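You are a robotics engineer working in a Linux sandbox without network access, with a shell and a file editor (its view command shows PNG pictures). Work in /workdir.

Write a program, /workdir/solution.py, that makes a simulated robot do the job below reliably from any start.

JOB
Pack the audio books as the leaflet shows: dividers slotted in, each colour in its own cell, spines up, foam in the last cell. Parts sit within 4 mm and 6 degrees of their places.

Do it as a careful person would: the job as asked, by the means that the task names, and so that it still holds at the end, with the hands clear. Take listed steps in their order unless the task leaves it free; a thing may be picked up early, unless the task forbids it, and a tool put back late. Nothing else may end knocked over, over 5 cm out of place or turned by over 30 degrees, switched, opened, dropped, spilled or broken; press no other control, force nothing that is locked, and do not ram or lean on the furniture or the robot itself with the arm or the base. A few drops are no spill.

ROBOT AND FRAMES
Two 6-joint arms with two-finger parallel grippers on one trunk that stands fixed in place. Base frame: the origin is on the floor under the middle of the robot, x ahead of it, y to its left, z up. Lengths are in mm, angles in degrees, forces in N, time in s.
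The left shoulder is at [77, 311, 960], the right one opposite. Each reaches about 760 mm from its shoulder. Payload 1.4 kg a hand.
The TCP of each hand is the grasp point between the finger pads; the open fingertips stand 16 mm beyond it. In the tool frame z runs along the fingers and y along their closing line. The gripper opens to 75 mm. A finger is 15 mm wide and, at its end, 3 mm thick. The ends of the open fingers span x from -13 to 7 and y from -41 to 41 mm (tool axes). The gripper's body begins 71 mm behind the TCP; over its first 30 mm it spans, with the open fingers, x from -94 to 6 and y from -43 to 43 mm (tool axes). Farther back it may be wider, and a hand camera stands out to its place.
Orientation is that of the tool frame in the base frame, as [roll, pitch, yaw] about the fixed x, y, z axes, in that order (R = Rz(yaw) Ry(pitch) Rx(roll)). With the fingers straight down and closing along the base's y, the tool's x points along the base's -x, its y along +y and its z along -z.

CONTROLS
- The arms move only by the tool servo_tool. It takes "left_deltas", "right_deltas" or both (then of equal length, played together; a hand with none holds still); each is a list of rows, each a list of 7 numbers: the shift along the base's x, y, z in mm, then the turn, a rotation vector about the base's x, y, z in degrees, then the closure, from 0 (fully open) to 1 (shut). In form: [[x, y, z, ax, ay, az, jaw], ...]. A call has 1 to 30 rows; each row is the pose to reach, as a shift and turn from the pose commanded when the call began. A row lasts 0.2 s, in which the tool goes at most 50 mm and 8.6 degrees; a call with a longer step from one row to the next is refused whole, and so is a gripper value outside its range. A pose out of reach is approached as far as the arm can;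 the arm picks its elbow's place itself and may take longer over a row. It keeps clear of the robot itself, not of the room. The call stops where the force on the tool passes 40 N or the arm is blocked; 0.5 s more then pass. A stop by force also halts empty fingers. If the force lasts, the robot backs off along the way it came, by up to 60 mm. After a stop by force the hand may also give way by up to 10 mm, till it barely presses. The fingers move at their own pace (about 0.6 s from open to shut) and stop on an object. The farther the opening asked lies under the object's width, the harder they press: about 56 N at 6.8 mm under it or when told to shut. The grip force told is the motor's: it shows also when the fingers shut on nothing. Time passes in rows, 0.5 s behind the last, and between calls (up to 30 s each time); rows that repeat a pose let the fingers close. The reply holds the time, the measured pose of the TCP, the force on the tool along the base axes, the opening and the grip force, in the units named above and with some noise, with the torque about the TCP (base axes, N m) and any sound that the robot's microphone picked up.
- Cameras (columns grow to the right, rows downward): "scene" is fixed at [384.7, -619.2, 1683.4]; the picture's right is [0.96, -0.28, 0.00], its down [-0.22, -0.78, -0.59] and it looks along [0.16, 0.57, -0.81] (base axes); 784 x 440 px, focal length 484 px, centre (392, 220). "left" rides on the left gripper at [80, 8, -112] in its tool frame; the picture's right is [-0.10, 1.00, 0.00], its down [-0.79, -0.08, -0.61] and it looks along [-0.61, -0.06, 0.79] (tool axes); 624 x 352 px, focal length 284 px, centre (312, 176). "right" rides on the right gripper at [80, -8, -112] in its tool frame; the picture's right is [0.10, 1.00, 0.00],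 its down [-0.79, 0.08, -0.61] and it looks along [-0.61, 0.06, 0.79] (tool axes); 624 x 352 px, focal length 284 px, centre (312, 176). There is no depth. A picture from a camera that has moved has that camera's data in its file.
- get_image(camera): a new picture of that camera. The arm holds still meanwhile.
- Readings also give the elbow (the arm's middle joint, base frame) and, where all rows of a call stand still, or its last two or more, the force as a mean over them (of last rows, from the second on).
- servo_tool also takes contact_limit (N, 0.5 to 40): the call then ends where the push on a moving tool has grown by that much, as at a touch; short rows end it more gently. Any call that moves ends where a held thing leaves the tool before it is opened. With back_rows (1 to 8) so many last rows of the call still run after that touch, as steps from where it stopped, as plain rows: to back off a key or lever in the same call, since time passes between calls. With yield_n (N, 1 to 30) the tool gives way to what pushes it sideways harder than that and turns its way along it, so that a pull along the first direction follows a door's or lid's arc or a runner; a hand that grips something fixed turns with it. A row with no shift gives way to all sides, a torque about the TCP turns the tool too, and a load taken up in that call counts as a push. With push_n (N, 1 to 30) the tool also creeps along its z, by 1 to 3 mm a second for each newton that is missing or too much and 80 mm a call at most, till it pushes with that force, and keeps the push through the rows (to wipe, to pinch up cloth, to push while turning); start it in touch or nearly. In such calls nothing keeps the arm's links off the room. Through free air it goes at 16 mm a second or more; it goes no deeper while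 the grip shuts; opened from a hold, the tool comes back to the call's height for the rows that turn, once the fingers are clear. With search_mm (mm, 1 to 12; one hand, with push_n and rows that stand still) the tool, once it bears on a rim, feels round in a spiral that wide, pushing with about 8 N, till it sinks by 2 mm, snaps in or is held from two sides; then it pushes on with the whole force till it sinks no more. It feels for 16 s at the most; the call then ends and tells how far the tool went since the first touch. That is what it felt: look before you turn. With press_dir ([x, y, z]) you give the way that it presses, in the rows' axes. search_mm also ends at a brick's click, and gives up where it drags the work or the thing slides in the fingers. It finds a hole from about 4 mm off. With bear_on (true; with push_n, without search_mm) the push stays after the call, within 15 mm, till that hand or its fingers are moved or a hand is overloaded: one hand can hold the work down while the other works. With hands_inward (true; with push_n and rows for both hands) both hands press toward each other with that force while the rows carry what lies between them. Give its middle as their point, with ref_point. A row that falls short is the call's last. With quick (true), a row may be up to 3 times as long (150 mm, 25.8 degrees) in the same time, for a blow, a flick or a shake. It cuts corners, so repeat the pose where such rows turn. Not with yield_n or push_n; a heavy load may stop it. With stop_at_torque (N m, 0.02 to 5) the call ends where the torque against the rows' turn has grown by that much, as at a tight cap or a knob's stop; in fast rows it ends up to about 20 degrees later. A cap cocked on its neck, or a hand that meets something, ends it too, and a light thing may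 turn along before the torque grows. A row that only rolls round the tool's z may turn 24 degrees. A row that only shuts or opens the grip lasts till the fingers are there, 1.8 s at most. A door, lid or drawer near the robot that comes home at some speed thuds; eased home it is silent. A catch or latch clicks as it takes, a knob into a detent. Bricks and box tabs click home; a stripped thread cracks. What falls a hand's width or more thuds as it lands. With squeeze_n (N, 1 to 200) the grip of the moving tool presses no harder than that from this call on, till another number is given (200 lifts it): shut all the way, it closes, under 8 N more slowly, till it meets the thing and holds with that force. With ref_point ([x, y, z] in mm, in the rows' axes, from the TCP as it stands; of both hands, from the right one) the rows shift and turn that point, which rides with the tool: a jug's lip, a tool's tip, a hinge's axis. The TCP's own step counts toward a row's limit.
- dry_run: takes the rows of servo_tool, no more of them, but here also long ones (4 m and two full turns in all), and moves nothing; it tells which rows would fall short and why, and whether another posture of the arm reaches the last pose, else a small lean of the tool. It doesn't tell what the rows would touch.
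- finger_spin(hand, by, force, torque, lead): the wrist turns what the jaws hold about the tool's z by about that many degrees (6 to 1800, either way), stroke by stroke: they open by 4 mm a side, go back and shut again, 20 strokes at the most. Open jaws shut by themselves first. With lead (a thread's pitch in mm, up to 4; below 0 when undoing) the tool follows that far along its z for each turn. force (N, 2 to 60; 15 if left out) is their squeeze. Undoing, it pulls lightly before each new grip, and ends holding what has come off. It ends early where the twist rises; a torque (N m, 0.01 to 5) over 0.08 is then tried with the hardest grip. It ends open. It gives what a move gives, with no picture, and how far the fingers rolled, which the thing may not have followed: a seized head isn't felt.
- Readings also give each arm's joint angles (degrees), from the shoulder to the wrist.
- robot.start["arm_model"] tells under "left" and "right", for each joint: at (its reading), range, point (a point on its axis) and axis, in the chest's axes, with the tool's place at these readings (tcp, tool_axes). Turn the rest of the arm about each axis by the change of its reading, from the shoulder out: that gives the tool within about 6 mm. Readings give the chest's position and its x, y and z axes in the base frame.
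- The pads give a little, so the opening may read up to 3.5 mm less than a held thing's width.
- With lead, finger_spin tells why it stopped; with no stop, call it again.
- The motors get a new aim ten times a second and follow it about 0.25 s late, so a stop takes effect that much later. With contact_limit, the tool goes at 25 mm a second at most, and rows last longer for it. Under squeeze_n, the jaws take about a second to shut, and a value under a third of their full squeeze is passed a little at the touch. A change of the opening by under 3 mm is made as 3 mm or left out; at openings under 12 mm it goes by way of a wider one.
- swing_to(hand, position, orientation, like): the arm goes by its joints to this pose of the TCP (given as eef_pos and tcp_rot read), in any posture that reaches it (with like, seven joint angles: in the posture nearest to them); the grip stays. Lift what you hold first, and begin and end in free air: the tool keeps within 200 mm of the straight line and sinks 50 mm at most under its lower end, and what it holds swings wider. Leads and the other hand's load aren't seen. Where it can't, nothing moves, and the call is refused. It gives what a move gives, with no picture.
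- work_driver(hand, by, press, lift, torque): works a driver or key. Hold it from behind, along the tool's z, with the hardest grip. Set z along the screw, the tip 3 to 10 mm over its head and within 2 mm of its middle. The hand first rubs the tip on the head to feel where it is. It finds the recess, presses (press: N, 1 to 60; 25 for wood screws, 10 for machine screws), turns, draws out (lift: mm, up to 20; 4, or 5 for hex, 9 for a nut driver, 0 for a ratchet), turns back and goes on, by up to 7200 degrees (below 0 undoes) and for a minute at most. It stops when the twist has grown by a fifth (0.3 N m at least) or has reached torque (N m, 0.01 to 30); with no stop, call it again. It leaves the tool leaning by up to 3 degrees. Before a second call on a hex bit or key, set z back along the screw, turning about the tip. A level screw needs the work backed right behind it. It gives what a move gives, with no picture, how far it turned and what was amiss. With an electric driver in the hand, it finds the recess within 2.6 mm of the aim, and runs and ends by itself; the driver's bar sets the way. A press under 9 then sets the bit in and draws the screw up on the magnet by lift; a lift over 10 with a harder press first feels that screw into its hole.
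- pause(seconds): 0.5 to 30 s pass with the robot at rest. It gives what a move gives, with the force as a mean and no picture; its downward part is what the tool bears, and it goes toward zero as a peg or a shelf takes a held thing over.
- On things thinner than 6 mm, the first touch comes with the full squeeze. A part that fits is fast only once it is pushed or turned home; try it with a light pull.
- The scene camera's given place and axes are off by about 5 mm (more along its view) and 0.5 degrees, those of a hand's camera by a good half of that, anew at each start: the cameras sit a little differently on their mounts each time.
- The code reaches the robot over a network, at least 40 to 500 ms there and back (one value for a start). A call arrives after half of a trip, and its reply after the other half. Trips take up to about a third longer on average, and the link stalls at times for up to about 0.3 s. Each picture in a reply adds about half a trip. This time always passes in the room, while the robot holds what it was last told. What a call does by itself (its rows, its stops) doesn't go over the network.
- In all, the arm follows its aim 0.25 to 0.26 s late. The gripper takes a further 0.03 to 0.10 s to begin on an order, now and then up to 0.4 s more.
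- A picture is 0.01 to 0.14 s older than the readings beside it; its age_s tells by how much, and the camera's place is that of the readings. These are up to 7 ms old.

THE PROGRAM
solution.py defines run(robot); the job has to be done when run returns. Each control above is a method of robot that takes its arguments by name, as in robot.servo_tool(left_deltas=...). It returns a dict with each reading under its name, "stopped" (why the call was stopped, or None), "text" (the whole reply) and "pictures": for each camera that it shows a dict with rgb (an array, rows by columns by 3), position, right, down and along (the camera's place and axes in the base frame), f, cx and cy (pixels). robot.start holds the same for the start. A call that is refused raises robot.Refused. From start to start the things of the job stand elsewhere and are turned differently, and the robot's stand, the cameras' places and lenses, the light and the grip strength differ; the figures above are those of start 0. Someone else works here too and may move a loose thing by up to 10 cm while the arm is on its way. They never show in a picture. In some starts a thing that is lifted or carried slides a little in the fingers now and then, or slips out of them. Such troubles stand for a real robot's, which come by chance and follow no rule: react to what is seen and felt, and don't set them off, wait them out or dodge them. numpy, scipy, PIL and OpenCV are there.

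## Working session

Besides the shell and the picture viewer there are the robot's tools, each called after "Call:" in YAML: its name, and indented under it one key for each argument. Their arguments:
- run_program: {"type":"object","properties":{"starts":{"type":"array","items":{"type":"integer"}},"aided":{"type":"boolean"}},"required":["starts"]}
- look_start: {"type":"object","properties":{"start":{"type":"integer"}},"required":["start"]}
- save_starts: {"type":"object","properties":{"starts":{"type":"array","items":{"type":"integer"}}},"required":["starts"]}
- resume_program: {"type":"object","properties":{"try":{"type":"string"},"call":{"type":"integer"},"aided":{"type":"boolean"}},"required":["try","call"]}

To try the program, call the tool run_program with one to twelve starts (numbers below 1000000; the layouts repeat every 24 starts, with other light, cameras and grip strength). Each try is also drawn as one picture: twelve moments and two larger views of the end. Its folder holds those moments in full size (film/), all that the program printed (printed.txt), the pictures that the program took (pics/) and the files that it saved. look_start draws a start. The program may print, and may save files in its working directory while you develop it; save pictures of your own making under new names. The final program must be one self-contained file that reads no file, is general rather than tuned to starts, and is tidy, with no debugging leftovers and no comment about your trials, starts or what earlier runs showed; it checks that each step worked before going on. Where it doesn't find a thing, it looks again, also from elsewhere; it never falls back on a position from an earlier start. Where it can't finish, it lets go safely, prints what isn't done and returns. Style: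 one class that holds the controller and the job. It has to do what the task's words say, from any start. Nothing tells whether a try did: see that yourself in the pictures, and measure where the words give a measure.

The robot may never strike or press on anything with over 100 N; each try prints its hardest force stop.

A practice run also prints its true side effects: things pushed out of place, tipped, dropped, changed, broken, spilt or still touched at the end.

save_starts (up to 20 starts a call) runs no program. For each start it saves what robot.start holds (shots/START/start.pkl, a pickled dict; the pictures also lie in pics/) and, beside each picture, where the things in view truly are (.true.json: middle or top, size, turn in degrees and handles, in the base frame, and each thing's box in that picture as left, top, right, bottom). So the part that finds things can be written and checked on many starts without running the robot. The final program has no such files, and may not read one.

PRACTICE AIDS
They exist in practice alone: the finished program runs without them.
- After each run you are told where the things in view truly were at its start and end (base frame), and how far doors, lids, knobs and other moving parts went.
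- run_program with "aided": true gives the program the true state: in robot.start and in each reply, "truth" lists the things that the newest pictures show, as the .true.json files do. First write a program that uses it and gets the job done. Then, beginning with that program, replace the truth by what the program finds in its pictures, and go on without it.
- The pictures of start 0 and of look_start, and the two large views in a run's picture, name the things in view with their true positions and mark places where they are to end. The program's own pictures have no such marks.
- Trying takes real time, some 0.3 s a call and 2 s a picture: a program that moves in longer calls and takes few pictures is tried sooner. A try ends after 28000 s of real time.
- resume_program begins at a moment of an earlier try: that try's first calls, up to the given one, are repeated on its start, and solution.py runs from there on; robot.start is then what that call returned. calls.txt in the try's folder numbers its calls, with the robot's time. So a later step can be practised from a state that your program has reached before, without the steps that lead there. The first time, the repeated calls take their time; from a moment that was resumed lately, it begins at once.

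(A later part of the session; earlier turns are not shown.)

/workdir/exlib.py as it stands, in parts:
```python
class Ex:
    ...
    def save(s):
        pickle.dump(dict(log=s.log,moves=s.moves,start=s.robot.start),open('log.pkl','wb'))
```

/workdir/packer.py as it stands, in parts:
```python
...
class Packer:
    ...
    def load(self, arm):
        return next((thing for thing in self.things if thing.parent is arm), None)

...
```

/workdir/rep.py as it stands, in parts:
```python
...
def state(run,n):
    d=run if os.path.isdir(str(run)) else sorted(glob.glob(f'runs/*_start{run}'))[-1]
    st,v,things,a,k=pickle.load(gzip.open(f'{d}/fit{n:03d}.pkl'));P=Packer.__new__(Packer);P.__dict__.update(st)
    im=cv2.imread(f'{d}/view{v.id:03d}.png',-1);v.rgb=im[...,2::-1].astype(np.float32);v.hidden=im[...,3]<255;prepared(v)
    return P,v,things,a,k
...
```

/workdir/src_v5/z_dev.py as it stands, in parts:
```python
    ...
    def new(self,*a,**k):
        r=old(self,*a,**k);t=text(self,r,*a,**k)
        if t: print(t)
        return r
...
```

```bash
cd /workdir; cat src/z_dev.py; for s in 241 247 250; do echo ==== $s; grep -n -i "foam" runs/034_start$s/log.txt | grep -v "^.*fit" | cut -c1-220 | head -40; done
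```

```text
# ---- dev hooks
import pickle,sys,types,time,os,traceback,gzip
np.set_printoptions(precision=1,suppress=True,linewidth=200)
_m=types.ModuleType('packer_rec');sys.modules['packer_rec']=_m;_m.Record=Record;Record.__module__='packer_rec'
_n=[0,0,0];_snap=Packer.snap;_fit=Packer.fit;_refine=Packer.refine;_last=[]
def _snap2(self,camera):
    v=_snap(self,camera);_n[0]+=1;v.id=_n[0];return v
def _refine2(self,*a):
    r=_refine(self,*a);_last.append(r);return r
def _save(view):
    if not hasattr(view,'saved'):
        view.saved=1;cv2.imwrite(f'view{view.id:03d}.png',np.dstack([view.rgb[...,::-1].astype(np.uint8),255-view.hidden.astype(np.uint8)]))
    return Record(**{k_:v for k_,v in view.__dict__.items() if k_ in('camera','focal','centre','id','eye')})
def _st(self): return {k_:v for k_,v in self.__dict__.items() if k_!='robot'}
def _fit2(self,view,things,*a,**k):
    _n[1]+=1
    with gzip.open(f'fit{_n[1]:03d}.pkl','wb',1) as f: pickle.dump((_st(self),_save(view),things,a,k),f)
    _last.clear();m=_fit(self,view,things,*a,**k);r=max(_last,key=lambda r:r.score) if _last else None
    print(f'      fit {_n[1]} view {view.id} {view.camera.name} {things[0].kind}x{len(things)} m={m:.2f}',f'z={np.linalg.norm(r.guess):.1f}' if hasattr(r,'guess') else '')
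    return m
Packer.snap=_snap2;Packer.fit=_fit2;Packer.refine=_refine2
def _after(name,text):
    old=getattr(Packer,name)
    def new(self,*a,**k):
        r=old(self,*a,**k);t=text(self,r,*a,**k)
        if t: print(t)
        return r
    setattr(Packer,name,new)
def _held(s,arm):
    p=s.load(arm)
    if p is None or p is s.box: return ''
    h=SIZES[p.kind][0]/2;return ' '.join(map(str,apply(s.relative(p,s.box),[(-h,0,0),(h,0,0)])))
_after('watch',lambda s,r,p,**k:f'   seen {_held(s,p.parent)} in hand {twist(s.relative(p.parent,p))} #{s.robot.n}')
for _w in('settle','wiggle','glide','shift'): _after(_w,lambda s,r,arm,*a,_w=_w,**k:_held(s,arm) and f'   {_w} {_held(s,arm)} #{s.robot.n}')
_after('inspect',lambda s,r,p,arm:f'INSPECT {p.name} m={p.match:.2f} {twist(inverse(s.goal(p,arm))@s.relative(p,s.box))} {s.sits(p)} #{s.robot.n}')
def _opt(r): return f'{r.arm.name} at={r.hand[:3,3]} tilt={np.degrees(np.arcsin(r.hand[0,2])):.0f} lean={r.lean} roll={r.roll} open={r.opening:.0f} serves={r.serves} cost={r.cost:.0f}'
_after('choose_grip',lambda s,r,p:f'GRIP {p.name} '+(f'{_opt(r)} #{s.robot.n}' if r else 'none'))
_after('hand_over',lambda s,r,p:f'HANDOVER {p.name} {_opt(p.grip)} #{s.robot.n}')
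_after('regrip',lambda s,r,p:f'REGRIP {p.name} {_opt(p.grip)} #{s.robot.n}')
_after('set_down',lambda s,r,p:f'SETDOWN {p.name} {twist(s.frame(p))} #{s.robot.n}')
_after('check_contents',lambda s,r:'FINAL '+' | '.join(f'{p.colour[:3]} {p.match:.2f} {int(p.lost)} {twist(inverse(s.goal(p))@s.relative(p,s.box))[:3]}' for p in s.parts))
_after('drag',lambda s,r,p:f'DRAG {r} {p.name} to {twist(s.frame(p))[:3]} #{s.robot.n}')
_after('close',lambda s,r,arm,*a:f'   closed {r}')
_after('wall_grip',lambda s,r,poses:'WALL none' if r is None else f'WALL {r[0].name} {twist(r[1])} {r[2]}/{len(poses)} from {s.ground(s.box)} #{s.robot.n}')
_after('read_label',lambda s,r:f'LABEL {s.label_side} box {s.ground(s.box)} #{s.robot.n}')
_after('survey',lambda s,r:f'SURVEY box {s.ground(s.box)} foam {s.ground(s.foam)} {s.foam.match:.2f} '+' '.join(p.colour[:3] for p in s.parts))
_after('best_place',lambda s,r,v,t,*a,**k:f'   place {t.kind} {r[0][:2,3]} {heading(r[0]):.0f} {r[1]:.2f}')
_after('locate',lambda s,r,p,*a:f'FOUND {r>SIZES[p.kind][0]} {r:.0f} {p.name} {twist(s.frame(p))} m={p.match:.2f}')
_drive=Packer.drive
def _drive2(s,arm,aims,pace=40.,rest=1):
    r=_drive(s,arm,aims,pace,rest)
    if sys._getframe(1).f_code.co_name=='settle': print('      try',twist(inverse(aims[-1])@arm.reading),arm.trim)
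    return r
Packer.drive=_drive2
def _dump(s,r,part,centre):
    _n[2]+=1
    with gzip.open(f'search{_n[2]:02d}.pkl','wb',1) as f: pickle.dump((_st(s),[_save(v) for v in r],part,centre,s.robot.truth),f)
    return f'SEARCH {_n[2]} {part.name} {centre}'
_after('search_views',_dump)
class _Tap:
    def __init__(s,r): s.r=r;s.start=r.start;s.Refused=r.Refused;s.n=0;s.truth=None
    def __getattr__(s,name):
        def call(**k):
            rep=getattr(s.r,name)(**k);s.n+=1;s.truth=rep.get('truth',s.truth)
            if name=='servo_tool':
                odd=[l for l in rep['text'].split('\n') if not l.startswith(('clock','left_','right_','chest','stops so far')) and 'allow a turn' not in l]
                if odd or rep['stopped']: print('   !! call',s.n,rep['clock'],' | '.join(odd)[:170],[rep[a+'_eef_pos'] for a in('left','right') if a+'_deltas' in k])
            return rep
        return call
def _main(P): P.run()
#EXTRA
def run(robot):
    with open('log.txt','w',buffering=1) as f:
        old=sys.stdout;sys.stdout=f
        try: _main(Packer(_Tap(robot)))
        except Exception: traceback.print_exc(file=f)
        finally: sys.stdout=old
==== 241
4:   place foam [740. 225.] 80 0.91
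46:SURVEY box [689.3   7.9   2.4] foam [738.8 224.3  83.4] 0.79 pur pur whi gre yel blu red com cro ora red gre blu ora whi yel cro cro foa
825:GRIP foam left at=[-42.   -4.6  49.2] tilt=5 lean=38 roll=0 open=75 serves=False cost=232 #538
833:Trying again: the fingers missed the foam
839:SEARCH 1 foam [741.7 225.  738.1]
843:FOUND True 939 foam [754.1 225.2 740.9  -0.    0.9 -95.9] m=0.37
844:GRIP foam none
845:DRAG False foam to [754.1 225.2 740.9] #559
846:Left for later: the foam can't be gripped where it is
850:SEARCH 2 foam [754.1 225.2 740.9]
854:FOUND True 917 foam [754.  225.2 741.    0.8   0.7 -95.9] m=0.47
855:GRIP foam none
856:DRAG False foam to [754.  225.2 741. ] #566
857:Left for later: the foam can't be gripped where it is
863:SEARCH 3 foam [754.  225.2 741. ]
867:FOUND True 960 foam [753.6 226.4 739.8   0.2   1.3 -95.7] m=0.44
868:GRIP foam none
869:DRAG False foam to [753.6 226.4 739.8] #573
870:Left for later: the foam can't be gripped where it is
874:SEARCH 4 foam [753.6 226.4 739.8]
878:FOUND True 579 foam [764.  228.4 741.3   0.4   1.4 -94.5] m=0.31
879:GRIP foam none
880:DRAG False foam to [764.  228.4 741.3] #580
881:Left for later: the foam can't be gripped where it is
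883:Not packed: foam
==== 247
4:   place foam [745. 255.] 80 0.86
46:SURVEY box [644.   72.4   0.4] foam [741.1 251.2  81.7] 0.69 pur pur whi gre yel blu red com cro ora red gre blu ora whi yel cro cro foa
799:GRIP foam left at=[ 0.  -4.6 49.2] tilt=5 lean=38 roll=0 open=75 serves=False cost=231 #572
804:Trying again: the fingers missed the foam
810:SEARCH 2 foam [739.3 249.9 738.6]
814:FOUND True 1092 foam [748.1 252.  739.7   0.6  -0.  -98. ] m=0.73
815:GRIP foam left at=[-12.    5.2  49.9] tilt=18 lean=-38 roll=0 open=75 serves=False cost=259 #592
820:Trying again: the fingers don't get down to the foam
826:SEARCH 3 foam [749.  251.9 738.7]
830:FOUND True 1097 foam [747.5 251.9 740.1  -0.2  -0.7  82.1] m=0.70
831:GRIP foam left at=[ 0.  -4.6 49.2] tilt=5 lean=38 roll=0 open=75 serves=False cost=275 #612
849:SEARCH 4 foam [747.9 250.8 739.6]
853:FOUND True 1107 foam [747.5 252.4 740.    0.4  -0.3 -97.8] m=0.82
854:GRIP foam left at=[-12.    5.2  49.9] tilt=18 lean=-38 roll=0 open=75 serves=False cost=280 #639
864:SEARCH 5 foam [748.4 251.5 739. ]
868:FOUND True 1039 foam [780.8 248.5 740.   -0.2  -0.6  81.9] m=0.71
869:GRIP foam none
870:DRAG False foam to [780.8 248.5 740. ] #659
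871:Left for later: the foam can't be gripped where it is
875:SEARCH 6 foam [780.8 248.5 740. ]
879:FOUND True 1138 foam [780.4 248.4 740.3  -0.2  -0.4  81.9] m=0.69
880:GRIP foam none
881:DRAG False foam to [780.4 248.4 740.3] #666
882:Left for later: the foam can't be gripped where it is
886:SEARCH 7 foam [780.4 248.4 740.3]
890:FOUND True 1110 foam [780.9 248.6 740.3  -0.5  -0.5  81.8] m=0.65
891:GRIP foam none
892:DRAG False foam to [780.9 248.6 740.3] #674
893:Left for later: the foam can't be gripped where it is
895:Not packed: foam
==== 250
4:   place foam [720. 285.] 70 0.86
46:SURVEY box [636.   43.9  -1.6] foam [722.9 290.6  66.3] 0.58 pur pur whi gre yel blu red com cro ora red gre blu ora whi yel cro cro foa
808:GRIP foam left at=[42.  -4.6 49.2] tilt=5 lean=38 roll=0 open=75 serves=False cost=231 #537
812:Trying again: the fingers missed the foam
816:SEARCH 1 foam [722.9 289.5 737.3]
820:FOUND True 1129 foam [ 750.3  280.   739.6    0.7   -0.4 -111.8] m=0.43
821:GRIP foam left at=[-42.    5.2  49.9] tilt=20 lean=-38 roll=0 open=75 serves=False cost=248 #552
837:SETDOWN foam [385.  184.7 740.    0.    0.    0. ] #569
838:GRIP foam left at=[ 0.   0.  66.5] tilt=5 lean=0 roll=0 open=53 serves=True cost=5 #569
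878:INSPECT foam m=0.88 [ 0.9 -0.2 -0.5 -0.1  0.2 -0. ] True #593
```

```bash
cd /workdir; sed -n 820,840p runs/034_start241/log.txt | cut -c1-230; echo; sed -n 797,866p runs/034_start247/log.txt | cut -c1-230; echo; grep -h "GRIP foam" runs/0{24,25,26,27,28,29,30,31,32,34}_start*/log.txt -H | grep -v "lean=0" | cut -c1-200
```

```text
      fit 505 view 216 right cassettex1 m=0.75 z=0.8
      fit 506 view 217 left cassettex1 m=0.65 z=0.7
      fit 507 view 216 right cassettex1 m=0.32 z=1.1
      fit 508 view 216 right cassettex1 m=0.25 z=0.9
INSPECT purple cassette m=0.75 [ 0.3  1.4 -0.8  1.9  0.3  0.3] True #538
GRIP foam left at=[-42.   -4.6  49.2] tilt=5 lean=38 roll=0 open=75 serves=False cost=232 #538
      fit 509 view 218 left rackx22 m=0.75 z=2.6
      try [ -4.6  31.2 -19.9  -4.3  -0.1   1.1] [ 1.5 -1.5  3.3 -0.3 -1.  -0.3]
      try [ -2.5   8.6 -10.4  -0.1  -0.3  -0.2] [-4.8 -1.4 -7.5 -0.3  1.5 -0.2]
      try [-0.9  3.8 -7.9  0.5  0.2 -0.2] [-4.7 -1.3 -7.5 -0.2  1.5 -0.2]
      try [-1.8  2.6 -3.2  0.4 -0.2 -0.1] [-3.7 -1.4 -7.5 -0.2  1.3 -0.3]
      try [-0.4 -0.2 -3.   0.7 -0.1 -0.1] [-3.7 -1.2 -7.5 -0.2  1.1 -0.2]
   closed 37.5
Trying again: the fingers missed the foam
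      fit 510 view 219 left rackx21 m=0.35 z=2.6
      fit 511 view 219 left rackx21 m=0.36 z=2.4
      fit 512 view 219 left rackx21 m=0.35 z=2.9
      fit 513 view 220 left rackx21 m=0.39 z=2.7
      fit 514 view 221 left rackx21 m=nan 
SEARCH 1 foam [741.7 225.  738.1]
      fit 515 view 219 left foamx1 m=0.63 z=0.8

      fit 466 view 217 right cassettex1 m=0.31 z=0.6
INSPECT purple cassette m=0.85 [-0.  -1.   0.6 -0.7  0.3 -0.3] True #572
GRIP foam left at=[ 0.  -4.6 49.2] tilt=5 lean=38 roll=0 open=75 serves=False cost=231 #572
      fit 467 view 219 left rackx22 m=0.84 z=1.3
      try [-0.4  1.1 -1.5 -1.   2.3  0.5] [ 2.8 -1.1  7.5  0.5 -1.5  0.4]
      try [-2.1 -0.1  0.9 -0.1  0.7  0.3] [ 2.8 -1.   6.9 -0.7 -0.7 -0.3]
   closed 42.8
Trying again: the fingers missed the foam
   !! call 584 1133.3 stopped in row 17 (left hand): the force on the tool passed its limit at 40 N (the readings are from after the stop); the commanded pose is now the measured one [[597.2, 373.8, 820.3]]
Trying again: the left hand ran into something
      fit 468 view 220 left rackx21 m=0.61 z=4.5
      fit 469 view 221 left rackx21 m=0.77 z=3.2
      fit 470 view 222 left rackx21 m=nan 
SEARCH 2 foam [739.3 249.9 738.6]
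      fit 471 view 220 left foamx1 m=0.90 z=1.4
      fit 472 view 221 left foamx1 m=0.68 z=1.7
      fit 473 view 222 left foamx1 m=0.73 z=0.6
FOUND True 1092 foam [748.1 252.  739.7   0.6  -0.  -98. ] m=0.73
GRIP foam left at=[-12.    5.2  49.9] tilt=18 lean=-38 roll=0 open=75 serves=False cost=259 #592
      fit 474 view 223 left rackx22 m=0.73 z=3.6
      try [ -6.1 -11.6  -7.3   1.2  -0.1  -0.8] [0. 0. 0. 0. 0. 0.]
      try [ -3.  -12.3  -7.3   1.2  -0.3  -0.5] [-1.3 -1.3 -7.5  0.1  0.8 -0.1]
      try [-3.7 -2.2 -2.9 -0.1 -0.  -0.2] [-3.1 -1.2 -7.5  0.1  1.5 -0.1]
Trying again: the fingers don't get down to the foam
   !! call 604 1207.8 stopped in row 11 (left hand): the force on the tool passed its limit at 40 N (the readings are from after the stop); the commanded pose is now the measured one [[668.5, 292.1, 839.9]]
Left for later: the left hand ran into something
      fit 475 view 224 left rackx21 m=0.62 z=2.8
      fit 476 view 225 left rackx21 m=0.76 z=2.5
      fit 477 view 226 left rackx21 m=nan 
SEARCH 3 foam [749.  251.9 738.7]
      fit 478 view 224 left foamx1 m=0.86 z=1.5
      fit 479 view 225 left foamx1 m=0.67 z=1.7
      fit 480 view 226 left foamx1 m=0.70 z=0.7
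FOUND True 1097 foam [747.5 251.9 740.1  -0.2  -0.7  82.1] m=0.70
GRIP foam left at=[ 0.  -4.6 49.2] tilt=5 lean=38 roll=0 open=75 serves=False cost=275 #612
      fit 481 view 227 left rackx22 m=0.86 z=1.9
      try [ -2.8  26.6 -19.1  -3.5  -0.3   0.6] [0. 0. 0. 0. 0. 0.]
      try [ -0.2  17.1 -17.2  -1.7   0.3   0. ] [-3.7  1.1 -7.5  0.1  1.5  0.2]
      try [ -1.3  14.8 -16.3  -1.3  -0.3   0.3] [-3.9  1.  -7.5  0.1  1.5  0.1]
      try [ -1.5  16.8 -17.   -1.6   0.2   0.2] [-3.9  1.  -7.5  0.2  1.5  0.2]
      try [  0.6  16.3 -17.   -1.6   0.1  -0. ] [-4.1  1.2 -7.5  0.2  1.5  0.2]
      try [ -2.2  13.  -14.4  -1.2  -0.2   0.3] [-4.2  0.9 -7.5  0.2  1.5  0.2]
      try [ -0.   14.2 -16.1  -1.3   0.1   0.1] [-4.2  1.2 -7.5  0.3  1.5  0.3]
      try [ -0.9  15.6 -15.6  -1.5   0.1   0.3] [-4.1  1.  -7.5  0.3  1.5  0.2]
      try [ -1.   16.2 -16.5  -1.6   0.1   0.3] [-4.3  1.1 -7.5  0.3  1.5  0.3]
      try [ -1.5  17.4 -17.5  -1.7   0.    0.3] [-4.5  1.1 -7.5  0.3  1.5  0.3]
      try [ -1.6  17.4 -17.9  -1.8   0.1   0.3] [-4.7  1.2 -7.5  0.3  1.5  0.3]
      try [ -0.1  16.1 -15.5  -1.6   0.1   0.3] [-4.8  1.4 -7.5  0.3  1.5  0.3]
Trying again: the left hand doesn't get to its place
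      fit 482 view 228 left rackx21 m=0.62 z=2.6
      fit 483 view 229 left rackx21 m=0.76 z=1.7
      fit 484 view 230 left rackx21 m=nan 
SEARCH 4 foam [747.9 250.8 739.6]
      fit 485 view 228 left foamx1 m=0.88 z=1.0
      fit 486 view 229 left foamx1 m=0.64 z=1.6
      fit 487 view 230 left foamx1 m=0.82 z=0.5
FOUND True 1107 foam [747.5 252.4 740.    0.4  -0.3 -97.8] m=0.82
GRIP foam left at=[-12.    5.2  49.9] tilt=18 lean=-38 roll=0 open=75 serves=False cost=280 #639
      fit 488 view 231 left rackx22 m=0.74 z=2.2
      try [-2.4 -7.7 -4.5  0.9 -0.1 -0.6] [0. 0. 0. 0. 0. 0.]
      try [-0.9 -5.9 -1.5  0.4 -0.  -0.4] [-0.9 -0.1 -5.5  0.   0.6 -0. ]
      try [-1.2  2.3  2.1 -0.3 -0.2  0.1] [-2.3 -0.  -7.5  0.1  0.8 -0.1]
   !! call 648 1368.6 stopped in row 1 (left hand): the held thing left the tool; the commanded pose is now the measured one [[746.9, 250.8, 804.6]]
Trying again: the left hand ran into something
      fit 489 view 232 left rackx21 m=0.64 z=8.6
      fit 490 view 233 left rackx21 m=0.73 z=2.7
      fit 491 view 234 left rackx21 m=nan 
SEARCH 5 foam [748.4 251.5 739. ]
      fit 492 view 232 left foamx1 m=0.82 z=1.0
      fit 493 view 233 left foamx1 m=0.66 z=1.4

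runs/024_start106/log.txt:GRIP foam left at=[42.  -4.6 49.2] tilt=5 lean=38 roll=0 open=75 serves=False cost=231 #605
runs/024_start58/log.txt:GRIP foam left at=[42.  -4.6 49.2] tilt=5 lean=38 roll=0 open=75 serves=False cost=231 #579
runs/025_start107/log.txt:GRIP foam left at=[ 0.   1.6 62.6] tilt=5 lean=-12 roll=0 open=58 serves=True cost=29 #517
runs/025_start112/log.txt:GRIP foam left at=[-38.   -1.6  62.9] tilt=38 lean=12 roll=0 open=58 serves=True cost=62 #531
runs/025_start116/log.txt:GRIP foam left at=[ 0.   3.8 54.3] tilt=5 lean=-30 roll=0 open=69 serves=False cost=215 #543
runs/025_start117/log.txt:GRIP foam left at=[-42.   3.  59.] tilt=35 lean=-22 roll=0 open=63 serves=False cost=229 #527
runs/027_start212/log.txt:GRIP foam left at=[ 0.   3.8 54.3] tilt=5 lean=-30 roll=0 open=69 serves=False cost=215 #541
runs/027_start213/log.txt:GRIP foam left at=[-42.   3.  59.] tilt=35 lean=-22 roll=0 open=63 serves=False cost=229 #546
runs/027_start215/log.txt:GRIP foam left at=[ 0.   3.8 54.3] tilt=5 lean=-30 roll=0 open=69 serves=False cost=215 #536
runs/027_start215/log.txt:GRIP foam left at=[ 0.   4.6 49.2] tilt=5 lean=-38 roll=0 open=75 serves=False cost=231 #556
runs/027_start215/log.txt:GRIP foam left at=[-42.   -5.2  49.9] tilt=20 lean=38 roll=0 open=75 serves=False cost=254 #576
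runs/034_start240/log.txt:GRIP foam left at=[-38.    1.6  62.9] tilt=38 lean=-12 roll=0 open=58 serves=True cost=117 #506
runs/034_start241/log.txt:GRIP foam left at=[-42.   -4.6  49.2] tilt=5 lean=38 roll=0 open=75 serves=False cost=232 #538
runs/034_start241/log.txt:GRIP foam none
runs/034_start241/log.txt:GRIP foam none
runs/034_start241/log.txt:GRIP foam none
runs/034_start241/log.txt:GRIP foam none
runs/034_start243/log.txt:GRIP foam right at=[-40.   -2.8  58.4] tilt=42 lean=22 roll=0 open=63 serves=False cost=236 #597
runs/034_start247/log.txt:GRIP foam left at=[ 0.  -4.6 49.2] tilt=5 lean=38 roll=0 open=75 serves=False cost=231 #572
runs/034_start247/log.txt:GRIP foam left at=[-12.    5.2  49.9] tilt=18 lean=-38 roll=0 open=75 serves=False cost=259 #592
runs/034_start247/log.txt:GRIP foam left at=[ 0.  -4.6 49.2] tilt=5 lean=38 roll=0 open=75 serves=False cost=275 #612
runs/034_start247/log.txt:GRIP foam left at=[-12.    5.2  49.9] tilt=18 lean=-38 roll=0 open=75 serves=False cost=280 #639
runs/034_start247/log.txt:GRIP foam none
runs/034_start247/log.txt:GRIP foam none
runs/034_start247/log.txt:GRIP foam none
runs/034_start250/log.txt:GRIP foam left at=[42.  -4.6 49.2] tilt=5 lean=38 roll=0 open=75 serves=False cost=231 #537
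runs/034_start250/log.txt:GRIP foam left at=[-42.    5.2  49.9] tilt=20 lean=-38 roll=0 open=75 serves=False cost=248 #552
runs/034_start251/log.txt:GRIP foam left at=[ 0.   1.6 62.6] tilt=5 lean=-12 roll=0 open=58 serves=True cost=29 #581
```

```bash
cd /workdir; diff <(sed -n '/def top_grips/,/def plan_handover/p' src_v4/f_take.py) <(sed -n '/def top_grips/,/def plan_handover/p' src/f_take.py) | head -150; diff <(grep -A14 "^def top_grip" src_v4/a_head.py) <(grep -A14 "^def top_grip" src/a_head.py)
```

```text
10c10
<                 serves = slack > -1 and bite > 10 and (part.kind != "foam" or abs(lean) < 20)
---
>                 serves = slack > -1 and bite > 10 and abs(lean) < (20 if part.kind == "foam" else STEEP)
14c14
<                              hand=hand, opening=opening, serves=serves,
---
>                              bite=bite, hand=hand, opening=opening, serves=serves, source=None,
20c20,23
<         for roll, along, tilt, turn in itertools.product((90, -90, 180), (0, -30, 30), range(0, 41, 8), (0, 180)):
---
>         alongs, fits = (0, -30, 30), ((16, 19), (9, 8))
>         if part.kind in DIVIDERS:
>             alongs, fits = (0, -30, 30, -55, 55), ((14, 19), (14, 8), (8, 8), (2, 19), (2, 8))
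>         for roll, along, tilt, turn in itertools.product((90, -90, 180), alongs, range(0, 41, 8), (0, 180)):
22c25
<             for bite, spare in ((BITE, 19), (9, 8)):
---
>             for bite, spare in fits:
25,26c28,29
<                              hand=hand, opening=opening, serves=False,
<                              cost=260 + 2 * tilt + abs(along) + 5 * (BITE - bite))
---
>                              bite=bite, hand=hand, opening=opening, serves=False, source=None,
>                              cost=280 + (2 + 4 * (bite < 8)) * tilt + abs(along) + 5 * (BITE - bite) - spare)
30a34
>         leans = (12, 22, 30, 38, 50, 60) if part.kind in DIVIDERS else (12, 22, 30, 38)
32c36
<             options += self.top_grips(part, arm, (0, -12, 12, -22, 22, -30, 30, -38, 38),
---
>             options += self.top_grips(part, arm, (0, *leans, *np.negative(leans)),
34a39,41
>         for option in options:
>             option.style = option.arm.name, option.roll, np.sign(option.lean), option.bite
>             option.cost += 20 * part.failed.count(option.style) ** 2
38c45
<             block_, grip = place @ option.turn @ option.side, option.side @ option.hand
---
>             arm, width, block_ = option.arm, option.size[1], place @ option.turn @ option.side
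40c47
<             if max(hand[2, 2], -block_[2, 2]) > -0.4:
---
>             if hand[2, 2] > -0.4 or block_[2, 2] < 0.25:
42,44c49,51
<             points = apply(hand, hand_points(option.opening))
<             room = self.room_for(points, part)
<             slack = self.slack(option.arm, hand) if room > 0 else 0
---
>             shape = hand_points(option.opening)
>             room = self.room_for(apply(hand, shape), part)
>             slack = self.slack(arm, hand) if room > 0 else 0
46,47c53,57
<                 slack = min(slack, self.slack(option.arm, moved(hand, (0, 0, 90))) + 2)
<                 room = min(room, *(self.room_for(points + up * block_[:3, 2], part) for up in (20, 55)))
---
>                 slack = min(slack, self.slack(arm, moved(hand, (0, 0, 90))) + 2)
>                 room = min(room, *(self.room_for(apply(self.over(part, option, up, option.turn), shape), part)
>                                    for up in (20, 55)),
>                            *(self.room_for(apply(hand, hand_points(gap)), part) + 1
>                              for gap in np.arange(min(width, option.opening - 8), option.opening, 8)))
50c60
<                     and (not option.roll or self.plan_handover(part, option.arm, grip, option.size[1]))):
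---
>                     and (not option.roll or self.plan_handover(part, arm, option.side @ option.hand, width))):
57a68
>             freed = self.drag(part) or self.make_room(part)
59c70
<             raise Postponed(f"the {part.name} can't be gripped where it is")
---
>             raise (Trouble if freed else Postponed)(f"the {part.name} can't be gripped where it is")
72a84,88
>         lean = np.degrees(np.arcsin(self.frame(part)[2, 1]))
>         if part.kind in DIVIDERS and abs(lean) < 11 and choice.opening > 20 and not choice.lean:
>             # The fingers right a divider that leans in its slot: held slanting, it jams between the rails.
>             self.reframe(part, pose((0, 0, 7), (-lean, 0, 0)) @ pose((0, 0, -7)))
>         choice.source = self.frame(part)
75a92
>             self.lift(part, holder)
76a94
>             part.failed += [choice.style] * (not part.lost)
78a97,145
> 
>     def lift(self, part, holder):
>         """Lifts a gripped part. If the hand stays too low, the part is stuck in its holder, and is put back."""
>         arm, start = part.parent, self.frame(part.parent)
>         self.rise(arm)
>         if part.kind in DIVIDERS and holder and self.headroom(arm, self.frame(arm)) > 18:
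>             self.glide(arm, [start])
>             self.lose(holder)
>             raise Trouble(f"the {part.name} is stuck in the {holder.name}")
> 
>     def drag(self, part):
>         """Draws a part that lies flat to where there is more room, with the fingertips pressed on it.
> 
>         Returns whether there was such a place.
>         """
>         place, (_, thickness, height) = self.frame(part), SIZES[part.kind]
>         if abs(place[2, 1]) < 0.9:
>             return False
>         top = apply(place, (0, np.sign(place[2, 1]) * thickness / 2, height / 2))
>         arm, points = self.nearest_arm(top), apply(place, edge_points(part.shape, 8).point)
>         x, y = top[:2] - arm.pivots[0, :2]
>         hands = [hand_pose(top + (0, 0, finger_drop(tilt)), np.degrees(np.arctan2(y, x)) + turn, tilt)
>                  for tilt in range(0, 61, 10) for turn in (0, -30, 30, -60, 60)]
>         hands = [hand for hand in hands if self.reaches(arm, moved(hand, (0, 0, 40)), 3)
>                  and self.room_for(apply(hand, hand_points(8)), part) > 2]
>         edge = min(points[:, 0].min(), *(self.ground(rack)[0] - RACK_HALF[0] for rack in self.racks))
>         tight = min(self.room_for(points + (0, 0, 3), part), 0) - 1
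> 
>         def merit(step):
>             far = np.linalg.norm(top[:2] + step[:2] - arm.pivots[0, :2]) - 520
>             return min(self.room_for(points + step + (0, 0, 30), part), 30) - max(far, 0) / 3 - np.linalg.norm(step) / 25
> 
>         def free(step):
>             return (points[:, 0].min() + step[0] >= edge and self.room_for(points + step + (0, 0, 3), part) > tight
>                     and self.room_for(apply(hands[0], hand_points(8)) + step, part) > 1
>                     and self.reaches(arm, moved(hands[0], step), 3))
> 
>         steps = [step for angle in np.radians(np.arange(0, 360, 15)) if hands for step in itertools.takewhile(
>             free, np.outer(np.arange(12, 190, 12), (np.cos(angle), np.sin(angle), 0)))]
>         step = max(steps, key=merit, default=np.zeros(3))
>         if merit(step) < merit(np.zeros(3)) + 3:
>             return False
>         self.park(self.other(arm))
>         self.travel(arm, moved(hands[0], (0, 0, 40)), 8)
>         self.settle(arm, moved(hands[0], (0, 0, 15)), 4, 4)
>         self.reset(part, None, moved(place, step), np.zeros(6))
>         part.lost = True
>         self.glide(arm, [moved(hands[0], (0, 0, -PRESS)), moved(hands[0], step - (0, 0, PRESS)),
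>                          moved(hands[0], step + (0, 0, 15))], pace=6)
79a147
>         return True
81,83c149,176
<     def over(self, part, choice, height):
<         """The hand's pose at this distance before a grip."""
<         return self.frame(part) @ choice.side @ pose((0, 0, height)) @ choice.hand
---
>     def make_room(self, part):
>         """Sets aside a part of a later step that keeps the fingers from this one. Returns whether there was one."""
>         points = apply(self.frame(part), edge_points(part.shape, 5).point)
>         later = ("cassette", "foam") if part.kind in DIVIDERS else ("foam",)
>         costs = {other: self.distance(points, other) for other in self.standing()
>                  if other.kind in later and other is not part}
>         neighbours = [other for other in costs if costs[other] < 30 and self.choose_grip(other)]
>         for other in neighbours:
>             other.lost = True
>             choice = self.choose_grip(part)
>             other.lost = False
>             costs[other] += choice.cost if choice else 1000
>         if neighbours:
8c8
<     tips = half * (cos - sin) - min(bite, height - 1)
---
>     tips = half * (cos - sin) - bite
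```

```bash
cd /workdir; ls runs/034_start247 | grep -v -E "^fit|^view" ; ls runs/034_start247/film; sed -n 1,200p src/b_core.py
```

```text
calls.txt
film
film.png
log.txt
pics
printed.txt
search01.pkl
search02.pkl
search03.pkl
search04.pkl
search05.pkl
search06.pkl
search07.pkl
solution.py
00_0s.png
01_36s.png
02_90s.png
03_146s.png
04_233s.png
05_361s.png
06_501s.png
07_655s.png
08_811s.png
09_1006s.png
10_1257s.png
11_1535s.png
class Packer:
    """The controller and the job."""

    def __init__(self, robot):
        self.robot = robot
        self.random = np.random.default_rng(0)
        self.mean, self.covariance = np.zeros(0), np.zeros((0, 0))
        self.things, self.parts, self.racks = [], [], []
        self.box = self.foam = self.label_side = None
        self.certain = self.add_states(np.zeros(6))
        self.arms = [self.make_arm(name, side) for name, side in (("left", 1), ("right", -1))]
        self.scene = self.make_camera("scene", None, [6, 6, 8, 0.5, 0.5, 0.5])
        self.prior = self.mean.copy(), self.covariance.copy()

    # ------------------------------------------------------------ the filter

    def add_states(self, spread):
        known = len(self.mean)
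        self.mean = np.r_[self.mean, np.zeros(len(spread))]
        self.covariance = np.pad(self.covariance, (0, len(spread)))
        self.covariance[known:, known:] = np.diag(np.square(spread))
        return np.arange(known, len(self.mean))

    def add_thing(self, kind, shape, parent, place, spread):
        thing = Record(kind=kind, name=kind, shape=shape, parent=parent, place=place, match=0.0, lost=False,
                       states=self.add_states(spread))
        self.things.append(thing)
        return thing

    def frame(self, thing, mean=None):
        """The true pose of a thing, camera or hand in the base frame."""
        mean = self.mean if mean is None else mean
        if thing is None:
            return np.eye(4)
        error = mean[thing.states]
        if thing.kind == "arm":
            return self.true_pose(thing, thing.angles, thing.reading, error)
        return self.frame(thing.parent, mean) @ thing.place @ pose(error[:3], error[3:])

    def sensitivity(self, thing, known):
        """How a frame moves, along its own axes, with each state; known is a cache."""
        if thing is None:
            return np.zeros((6, len(self.mean)))
        if id(thing) not in known:
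            back = inverse(self.frame(thing))
            rows = self.carried(back @ self.frame(thing.parent), self.sensitivity(thing.parent, known))
            if thing.kind == "arm":
                for state in thing.states:
                    mean = self.mean.copy()
                    mean[state] += 0.1
                    rows[:, state] = twist(back @ self.frame(thing, mean)) / 0.1
            else:
                rows[:, thing.states] = np.eye(6)
            known[id(thing)] = rows
        return known[id(thing)]

    @staticmethod
    def carried(matrix, rows):
        """Small motions of a frame, seen in another frame in which the first has this pose."""
        turn = matrix[:3, :3] @ rows[3:]
        return np.vstack([matrix[:3, :3] @ rows[:3] + np.cross(matrix[:3, 3], np.radians(turn).T).T, turn])

    def relative(self, thing, base, mean=None):
        return inverse(self.frame(base, mean)) @ self.frame(thing, mean)

    def relative_sensitivity(self, thing, base, known):
        return (self.sensitivity(thing, known)
                - self.carried(self.relative(base, thing), self.sensitivity(base, known)))

    def attach(self, thing, parent):
        """From now on the thing rides with this parent."""
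        change = np.eye(len(self.mean))
        change[thing.states] = self.relative_sensitivity(thing, parent, {})
        self.covariance = change @ self.covariance @ change.T
        thing.place, thing.parent = self.relative(thing, parent), parent
        self.mean[thing.states] = 0

    def reframe(self, thing, change):
        """Describes a symmetrical thing in another of its frames."""
        error, rates = self.mean[thing.states], self.carried(inverse(change), np.eye(6))
        thing.place = thing.place @ pose(error[:3], error[3:]) @ change
        self.mean[thing.states] = 0
        self.covariance[thing.states] = rates @ self.covariance[thing.states]
        self.covariance[:, thing.states] = self.covariance[:, thing.states] @ rates.T

    def loosen(self, thing, spread, pivot=(0, 0, 0)):
        """Allows for an unseen shift of a thing and a turn about this point of it."""
        noise = self.carried(pose(pivot), np.diag(np.asarray(spread, float)))
        self.covariance[np.ix_(thing.states[-6:], thing.states[-6:])] += noise @ noise.T

    def reset(self, thing, parent, place, spread, axes=slice(None)):
        """Gives a thing a new place and forgets what was known about these axes of it."""
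        thing.parent, thing.place, thing.lost = parent, place, False
        self.mean[thing.states] = 0
        self.covariance[thing.states[axes]] = 0
        self.covariance[:, thing.states[axes]] = 0
        self.loosen(thing, spread)

    def lose(self, thing):
        """Notes that a thing isn't where it was thought to be."""
        self.reset(thing, None, self.frame(thing), np.zeros(6))
        thing.lost = True

    def known(self):
        return [thing for thing in self.things if not thing.lost and not (thing.parent and thing.parent.lost)]

    def standing(self):
        return [thing for thing in self.known() if thing.parent not in self.arms]

    def family(self, parent):
        return [parent] + [part for part in self.parts if part.parent is parent]

    def load(self, arm):
        return next((thing for thing in self.things if thing.parent is arm), None)

    def ground(self, thing):
        """A thing's x, y and heading."""
        matrix = self.frame(thing)
        return np.array([*matrix[:2, 3], heading(matrix)])

    # ------------------------------------------------------------ the arms

    # Spread of an arm's errors: joint zeros, joint gains, sag under gravity, shift and
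    # lean of its base, and a remainder at the hand that changes with the posture.
    ARM_SPREAD = np.r_[[1, 1, 1, 3, 3, 3], [0.25] * 6, [0.4] * 3, [8, 8, 8, 0.3, 0.3],
                       [0.9] * 3, [0.18] * 3]

    def make_arm(self, name, side):
        start = self.robot.start
        model = start["arm_model"][name]
        chest = np.eye(4)
        chest[:3, :3], chest[:3, 3] = np.transpose(start["chest axes"]), start["chest position"]
        home = np.eye(4)
        home[:3, :3], home[:3, 3] = np.transpose(model["tool_axes"]), model["tcp"]
        limits = np.array(model["range"])
        joints = np.flatnonzero(limits[:, 1] > limits[:, 0])
        axes = np.array(model["axis"])[joints] @ chest[:3, :3].T
        arm = Record(kind="arm", name=name, side=side, parent=None, lost=False, joints=joints,
                     limits=limits[joints], zero=np.array(model["at"])[joints], home=chest @ home,
                     pivots=apply(chest, np.array(model["point"])[joints]),
                     axes=axes / np.linalg.norm(axes, axis=1)[:, None],
                     states=self.add_states(self.ARM_SPREAD), trim=np.zeros(6), held=0.0)
        self.take_reading(arm, start)
        arm.command, arm.opening, arm.seen_at = arm.reading, arm.width, arm.angles
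        arm.camera = self.make_camera(name, arm, [2.5, 2.5, 2.5, 0.3, 0.3, 0.3])
        return arm

    @staticmethod
    def take_reading(arm, reply):
        arm.reading = np.eye(4)
        arm.reading[:3, :3] = Rotation.from_euler("xyz", reply[arm.name + "_tcp_rot"], degrees=True).as_matrix()
        arm.reading[:3, 3] = reply[arm.name + "_eef_pos"]
        arm.posture = list(reply[arm.name + "_joint angles"])
        arm.angles = np.array(arm.posture)[arm.joints]
        arm.width = reply[arm.name + "_gripper_width"]

    @staticmethod
    def chain(arm, angles):
        """The hand's nominal pose and the joints' pivots and axes at these angles."""
        matrix, pivots, axes = np.eye(4), np.empty((6, 3)), np.empty((6, 3))
        for k, angle in enumerate(angles - arm.zero):
            pivots[k], axes[k] = apply(matrix, arm.pivots[k]), matrix[:3, :3] @ arm.axes[k]
            step = pose(turn=arm.axes[k] * angle)
            step[:3, 3] = arm.pivots[k] - step[:3, :3] @ arm.pivots[k]
            matrix = matrix @ step
        return matrix @ arm.home, pivots, axes

    def jacobian(self, arm, angles):
        """The hand's shift and turn for a degree of each joint."""
        hand, pivots, axes = self.chain(arm, angles)
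        return np.vstack([np.radians(np.cross(axes, hand[:3, 3] - pivots).T), axes.T])

    def true_pose(self, arm, angles, reading, error):
        nominal, pivots, axes = self.chain(arm, angles)
        levers = apply(nominal, (-30, 0, -100)) - pivots[1:4]
        bend = error[:6] + error[6:12] * (angles - arm.zero) / 60
        bend[1:4] += error[12:15] * np.cross(axes[1:4], levers)[:, 2] / (400, 300, 100)
        base = pose(arm.pivots[0] + error[15:18], (*error[18:20], 0)) @ pose(-arm.pivots[0])
        return (base @ self.chain(arm, angles + bend)[0] @ inverse(nominal) @ reading
                @ pose(error[20:23], error[23:]))

    def solve(self, arm, goal):
        """Joint angles for a nominal pose, and by how much they miss it."""
        angles, weights = np.array([0, 35, 85, 40, 90, 0.0]), np.array([1, 1, 1, 3, 3, 3])
        for _ in range(25):
            miss = offset(self.chain(arm, angles)[0], goal) * weights
            if np.linalg.norm(miss) < 0.1:
                break
            rates = self.jacobian(arm, angles) * weights[:, None]
            step = np.linalg.solve(rates.T @ rates + 0.01 * np.eye(6), rates.T @ miss)
            step *= min(1, 35 / np.abs(step).max())
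            angles = np.clip(angles + step, *arm.limits.T)
        return angles, np.linalg.norm(miss)

    def as_read(self, arm, goal):
        """What the readings will tell when the hand truly has this pose."""
        reading = arm.reading @ inverse(self.frame(arm)) @ goal
        for _ in range(2):
            truly = self.true_pose(arm, self.solve(arm, reading)[0], reading, self.mean[arm.states])
            reading = reading @ inverse(truly) @ goal
```

```bash
cd /workdir; sed -n 200,245p src/b_core.py; python3 -c "
from PIL import Image
a=[Image.open(f'runs/034_start247/film/{n}').convert('RGB') for n in ('10_1257s.png','11_1535s.png')]
print(a[0].size)
w,h=a[0].size
m=Image.new('RGB',(w*2,h));m.paste(a[0],(0,0));m.paste(a[1],(w,0));m.save('v/m.png')"; cat runs/034_start247/printed.txt | tail -30 | cut -c1-250
```

```text
            reading = reading @ inverse(truly) @ goal
        return reading

    def joint_slack(self, arm, goal):
        """The degrees that the tightest joint has to spare at this true pose; below 0 it is out of reach."""
        angles, miss = self.solve(arm, arm.reading @ inverse(self.frame(arm)) @ goal)
        return min(np.abs(arm.limits - angles[:, None]).min(), (angles[2] - 22) / 2.7) - miss

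    def slack(self, arm, goal):
        """The joints' slack, or less where the hand comes near the robot's body."""
        points = apply(goal, np.vstack(hand_hulls(OPENING)))
        return min(self.joint_slack(arm, goal), np.max(points[:, ::2] - PLINTH, axis=1).min() / 2)

    def reaches(self, arm, goal, spare=6):
        return self.slack(arm, goal) > spare

    # ------------------------------------------------------------ seeing

    def make_camera(self, name, arm, spread):
        place = camera_pose(self.robot.start["pictures"][name])
        if arm is not None:
            place = inverse(arm.reading) @ place
        return Record(kind="camera", name=name, parent=arm, place=place, states=self.add_states(spread))

    def snap(self, camera):
        """Takes a picture and prepares it for fitting."""
        picture = self.robot.get_image(camera=camera.name)["pictures"][camera.name]
        if camera.parent is not None:
            self.renew_remainder(camera.parent, picture)
        view = Record(camera=camera, rgb=np.array(picture["rgb"], np.float32), focal=picture["f"],
                      centre=np.array([picture["cx"], picture["cy"]]) - 0.5)
        view.hidden = np.any([self.arm_mask(view, arm, self.frame(arm), arm.angles)
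                              for arm in self.arms], axis=0)
        return prepared(view)

    def renew_remainder(self, arm, picture):
        """The farther the arm has moved since its last picture, the less its remainder holds."""
        arm.reading = camera_pose(picture) @ inverse(arm.camera.place)
        kept = 0.98 * np.exp(-0.5 * np.sum((arm.angles - arm.seen_at) ** 2) / 30 ** 2)
        states, arm.seen_at = arm.states[-6:], arm.angles
        self.mean[states] *= kept
        self.covariance[states] *= kept
        self.covariance[:, states] *= kept
        self.covariance[states, states] += (1 - kept ** 2) * self.ARM_SPREAD[-6:] ** 2

    def arm_mask(self, view, arm, hand, angles):
(640, 400)
```

View /workdir/v/m.png

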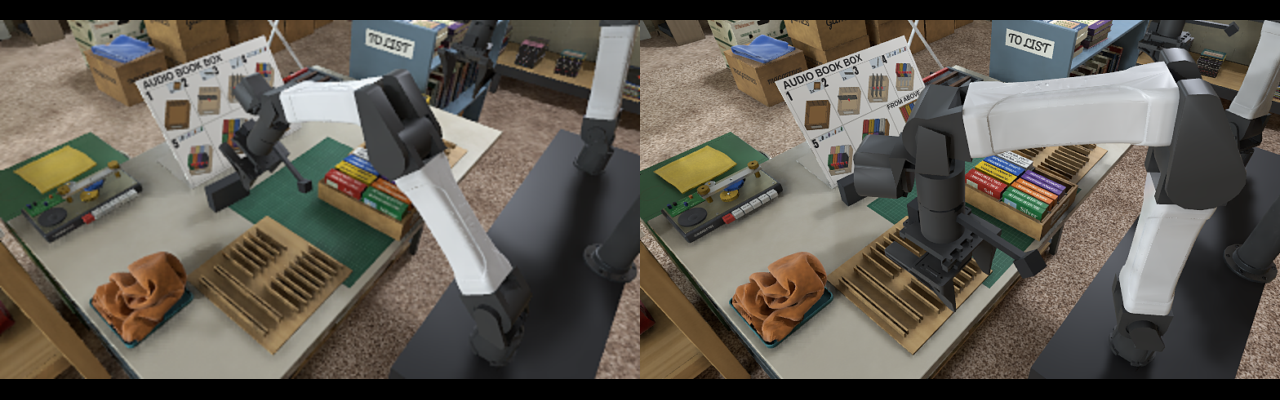

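```bash
cd /workdir; export OMP_NUM_THREADS=1 OPENBLAS_NUM_THREADS=1; cat rep.py | head -30; sed -n 570,576p runs/034_start247/calls.txt | cut -c1-200; cat > t29.py <<'E'
from rep import *
import glob,json
P,v,things,a,k=state('runs/034_start247',467)
arm=P.arms[0]
print(arm.pivots,arm.axes,arm.limits,arm.zero,arm.home)
for s in range(24):
    for f in glob.glob(f'shots/{s}/**/*scene*.true.json',recursive=True)[:1]:
        d=json.load(open(f))
        L=d if isinstance(d,list) else d.get('things',d)
        for t in L:
            if 'foam' in str(t.get('name','')): print(s,{k:v for k,v in t.items() if k not in('box','name')})
E
python3 t29.py; grep -h "^SURVEY" runs/02[457]_start*/log.txt runs/034_start*/log.txt -H | sed 's/runs.//; s/.log.txt:SURVEY//' | cut -c1-75
```

```text
from offl import *
import types,gzip,os
g={};exec(compile(open('packer.py').read(),'packer','exec'),g);globals().update(g)
m=types.ModuleType('packer_rec');sys.modules['packer_rec']=m;m.Record=Record
def state(run,n):
    d=run if os.path.isdir(str(run)) else sorted(glob.glob(f'runs/*_start{run}'))[-1]
    st,v,things,a,k=pickle.load(gzip.open(f'{d}/fit{n:03d}.pkl'));P=Packer.__new__(Packer);P.__dict__.update(st)
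    im=cv2.imread(f'{d}/view{v.id:03d}.png',-1);v.rgb=im[...,2::-1].astype(np.float32);v.hidden=im[...,3]<255;prepared(v)
    return P,v,things,a,k
def mont(ims,cols=2,w=780,out='v/m.png'):
    ims=[cv2.resize(i,(w,int(w*0.563)),interpolation=cv2.INTER_AREA) for i in ims]
    while len(ims)%cols: ims.append(ims[0]*0)
    cv2.imwrite(out,np.vstack([np.hstack(ims[i:i+cols]) for i in range(0,len(ims),cols)]))
if __name__=='__main__':
    ims=[]
    for n in sys.argv[2:]:
        P,v,things,a,k=state(sys.argv[1],int(n));print(n,round(P.fit(v,things,0.0),2));ims.append(draw(g,P,v,things))
    mont(ims,min(2,len(ims)))
570 1092.2 s servo_tool
571 1092.3 s get_image
572 1092.5 s get_image
573 1108.0 s servo_tool
574 1109.0 s servo_tool
575 1109.2 s get_image
576 1111.4 s servo_tool
[[  60.12  299.98  919.1 ]
 [  79.22  294.17  960.  ]
 [ 140.81  275.64 1216.  ]
 [ 382.38  202.95 1213.3 ]
 [ 420.88  191.33 1139.7 ]
 [ 383.38  202.35 1104.  ]] [[ 0.    0.   -1.  ]
 [ 0.29  0.96  0.  ]
 [ 0.29  0.96  0.  ]
 [ 0.29  0.96  0.  ]
 [ 0.96 -0.29  0.01]
 [-0.01  0.01  1.  ]] [[-148.  173.]
 [ -88.  118.]
 [   2.  175.]
 [ -88.   88.]
 [   2.  178.]
 [-118.  118.]] [16.73 14.1  90.29 75.02 89.45 16.7 ] [[ -1.     0.     0.01 340.28]
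 [  0.     1.    -0.01 200.76]
 [ -0.01  -0.01  -1.   972.7 ]
 [  0.     0.     0.     1.  ]]
024_start100 box [632.   53.1  11.6] foam [548.4 217.2 -12. ] 0.69 pur pur 
024_start101 box [634.8  66.7 -17.8] foam [445.7 231.   -6.5] 0.76 pur pur 
024_start106 box [630.1  49.2  -1.2] foam [714.7 295.9  66.6] 0.39 pur pur 
024_start58 box [631.1  54.4  -0.9] foam [714.8 301.6  67.1] 0.47 pur pur w
025_start107 box [596.5  42.5  -9.1] foam [601.2 273.4  81.2] 0.69 pur pur 
025_start108 box [584.   82.1  -3.8] foam [631.3 299.3 -37.7] 0.82 pur pur 
025_start109 box [623.9  89.1   3.3] foam [564.4 268.2  -0.4] 0.71 pur pur 
025_start110 box [610.3  21.5 -62.6] foam [638.8 242.  -45.6] 0.68 pur pur 
025_start111 box [622.8  51.5   9.1] foam [637.9 230.7 -33.7] 0.32 pur pur 
025_start112 box [611.7  46.1   3. ] foam [717.5 254.  -41.5] 0.68 pur pur 
025_start113 box [642.6  19.   75.4] foam [576.3 211.6  -1.9] 0.63 pur pur 
025_start114 box [593.8   8.4 -10.3] foam [646.  223.3  30.8] 0.53 pur pur 
025_start115 box [590.9  44.8 -10.9] foam [536.3 229.3 -51.1] 0.35 pur pur 
025_start116 box [609.3  48.2  -0.1] foam [707.6 240.6 -87.7] 0.80 pur pur 
025_start117 box [605.8  60.3 -77.8] foam [719.6 291.8  43.3] 0.65 pur pur 
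025_start118 box [592.4  13.6 -18.6] foam [553.  215.4  -0.4] 0.66 pur pur 
027_start210 box [597.7   8.3 -10.1] foam [647.9 222.4  32.3] 0.62 pur pur 
027_start211 box [593.5  49.9 -10.6] foam [541.7 229.9 -51.6] 0.31 pur pur 
027_start212 box [613.9  53.   -0.4] foam [712.7 245.5 -88.6] 0.72 pur pur 
027_start213 box [609.5  63.3 -77.9] foam [724.6 295.8  41.7] 0.49 pur pur 
027_start214 box [596.9  14.8 -18.7] foam [557.2 216.5  -0.3] 0.55 pur pur 
027_start215 box [674.4  64.6  12.9] foam [706.9 271.  -75.1] 0.76 pur pur 
034_start240 box [623.8  27.   -6.4] foam [686.5 234.2  38.5] 0.58 pur pur 
034_start241 box [689.3   7.9   2.4] foam [738.8 224.3  83.4] 0.79 pur pur 
034_start242 box [592.   58.2   3.1] foam [443.7 201.1   9.9] 0.70 pur pur 
034_start243 box [625.3  31.8 -11.5] foam [ 722.3 -145.8  -13.6] 0.36 pur p
034_start244 box [624.7  62.   12.4] foam [539.6 225.3 -11.6] 0.67 pur pur 
034_start245 box [636.6  64.  -17.5] foam [446.8 227.1  -6.1] 0.74 pur pur 
034_start246 box [597.6  48.2 -15.6] foam [458.3 226.9  -0.5] 0.47 pur pur 
034_start247 box [644.   72.4   0.4] foam [741.1 251.2  81.7] 0.69 pur pur 
034_start248 box [591.7  18.4  -6.5] foam [600.6 206.6  40.9] 0.78 pur pur 
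034_start249 box [650.1  22.8  -3.1] foam [653.8 181.2  28.4] 0.80 pur pur 
034_start250 box [636.   43.9  -1.6] foam [722.9 290.6  66.3] 0.58 pur pur 
034_start251 box [595.1  35.   -9.1] foam [601.2 266.2  81.4] 0.64 pur pur 
```

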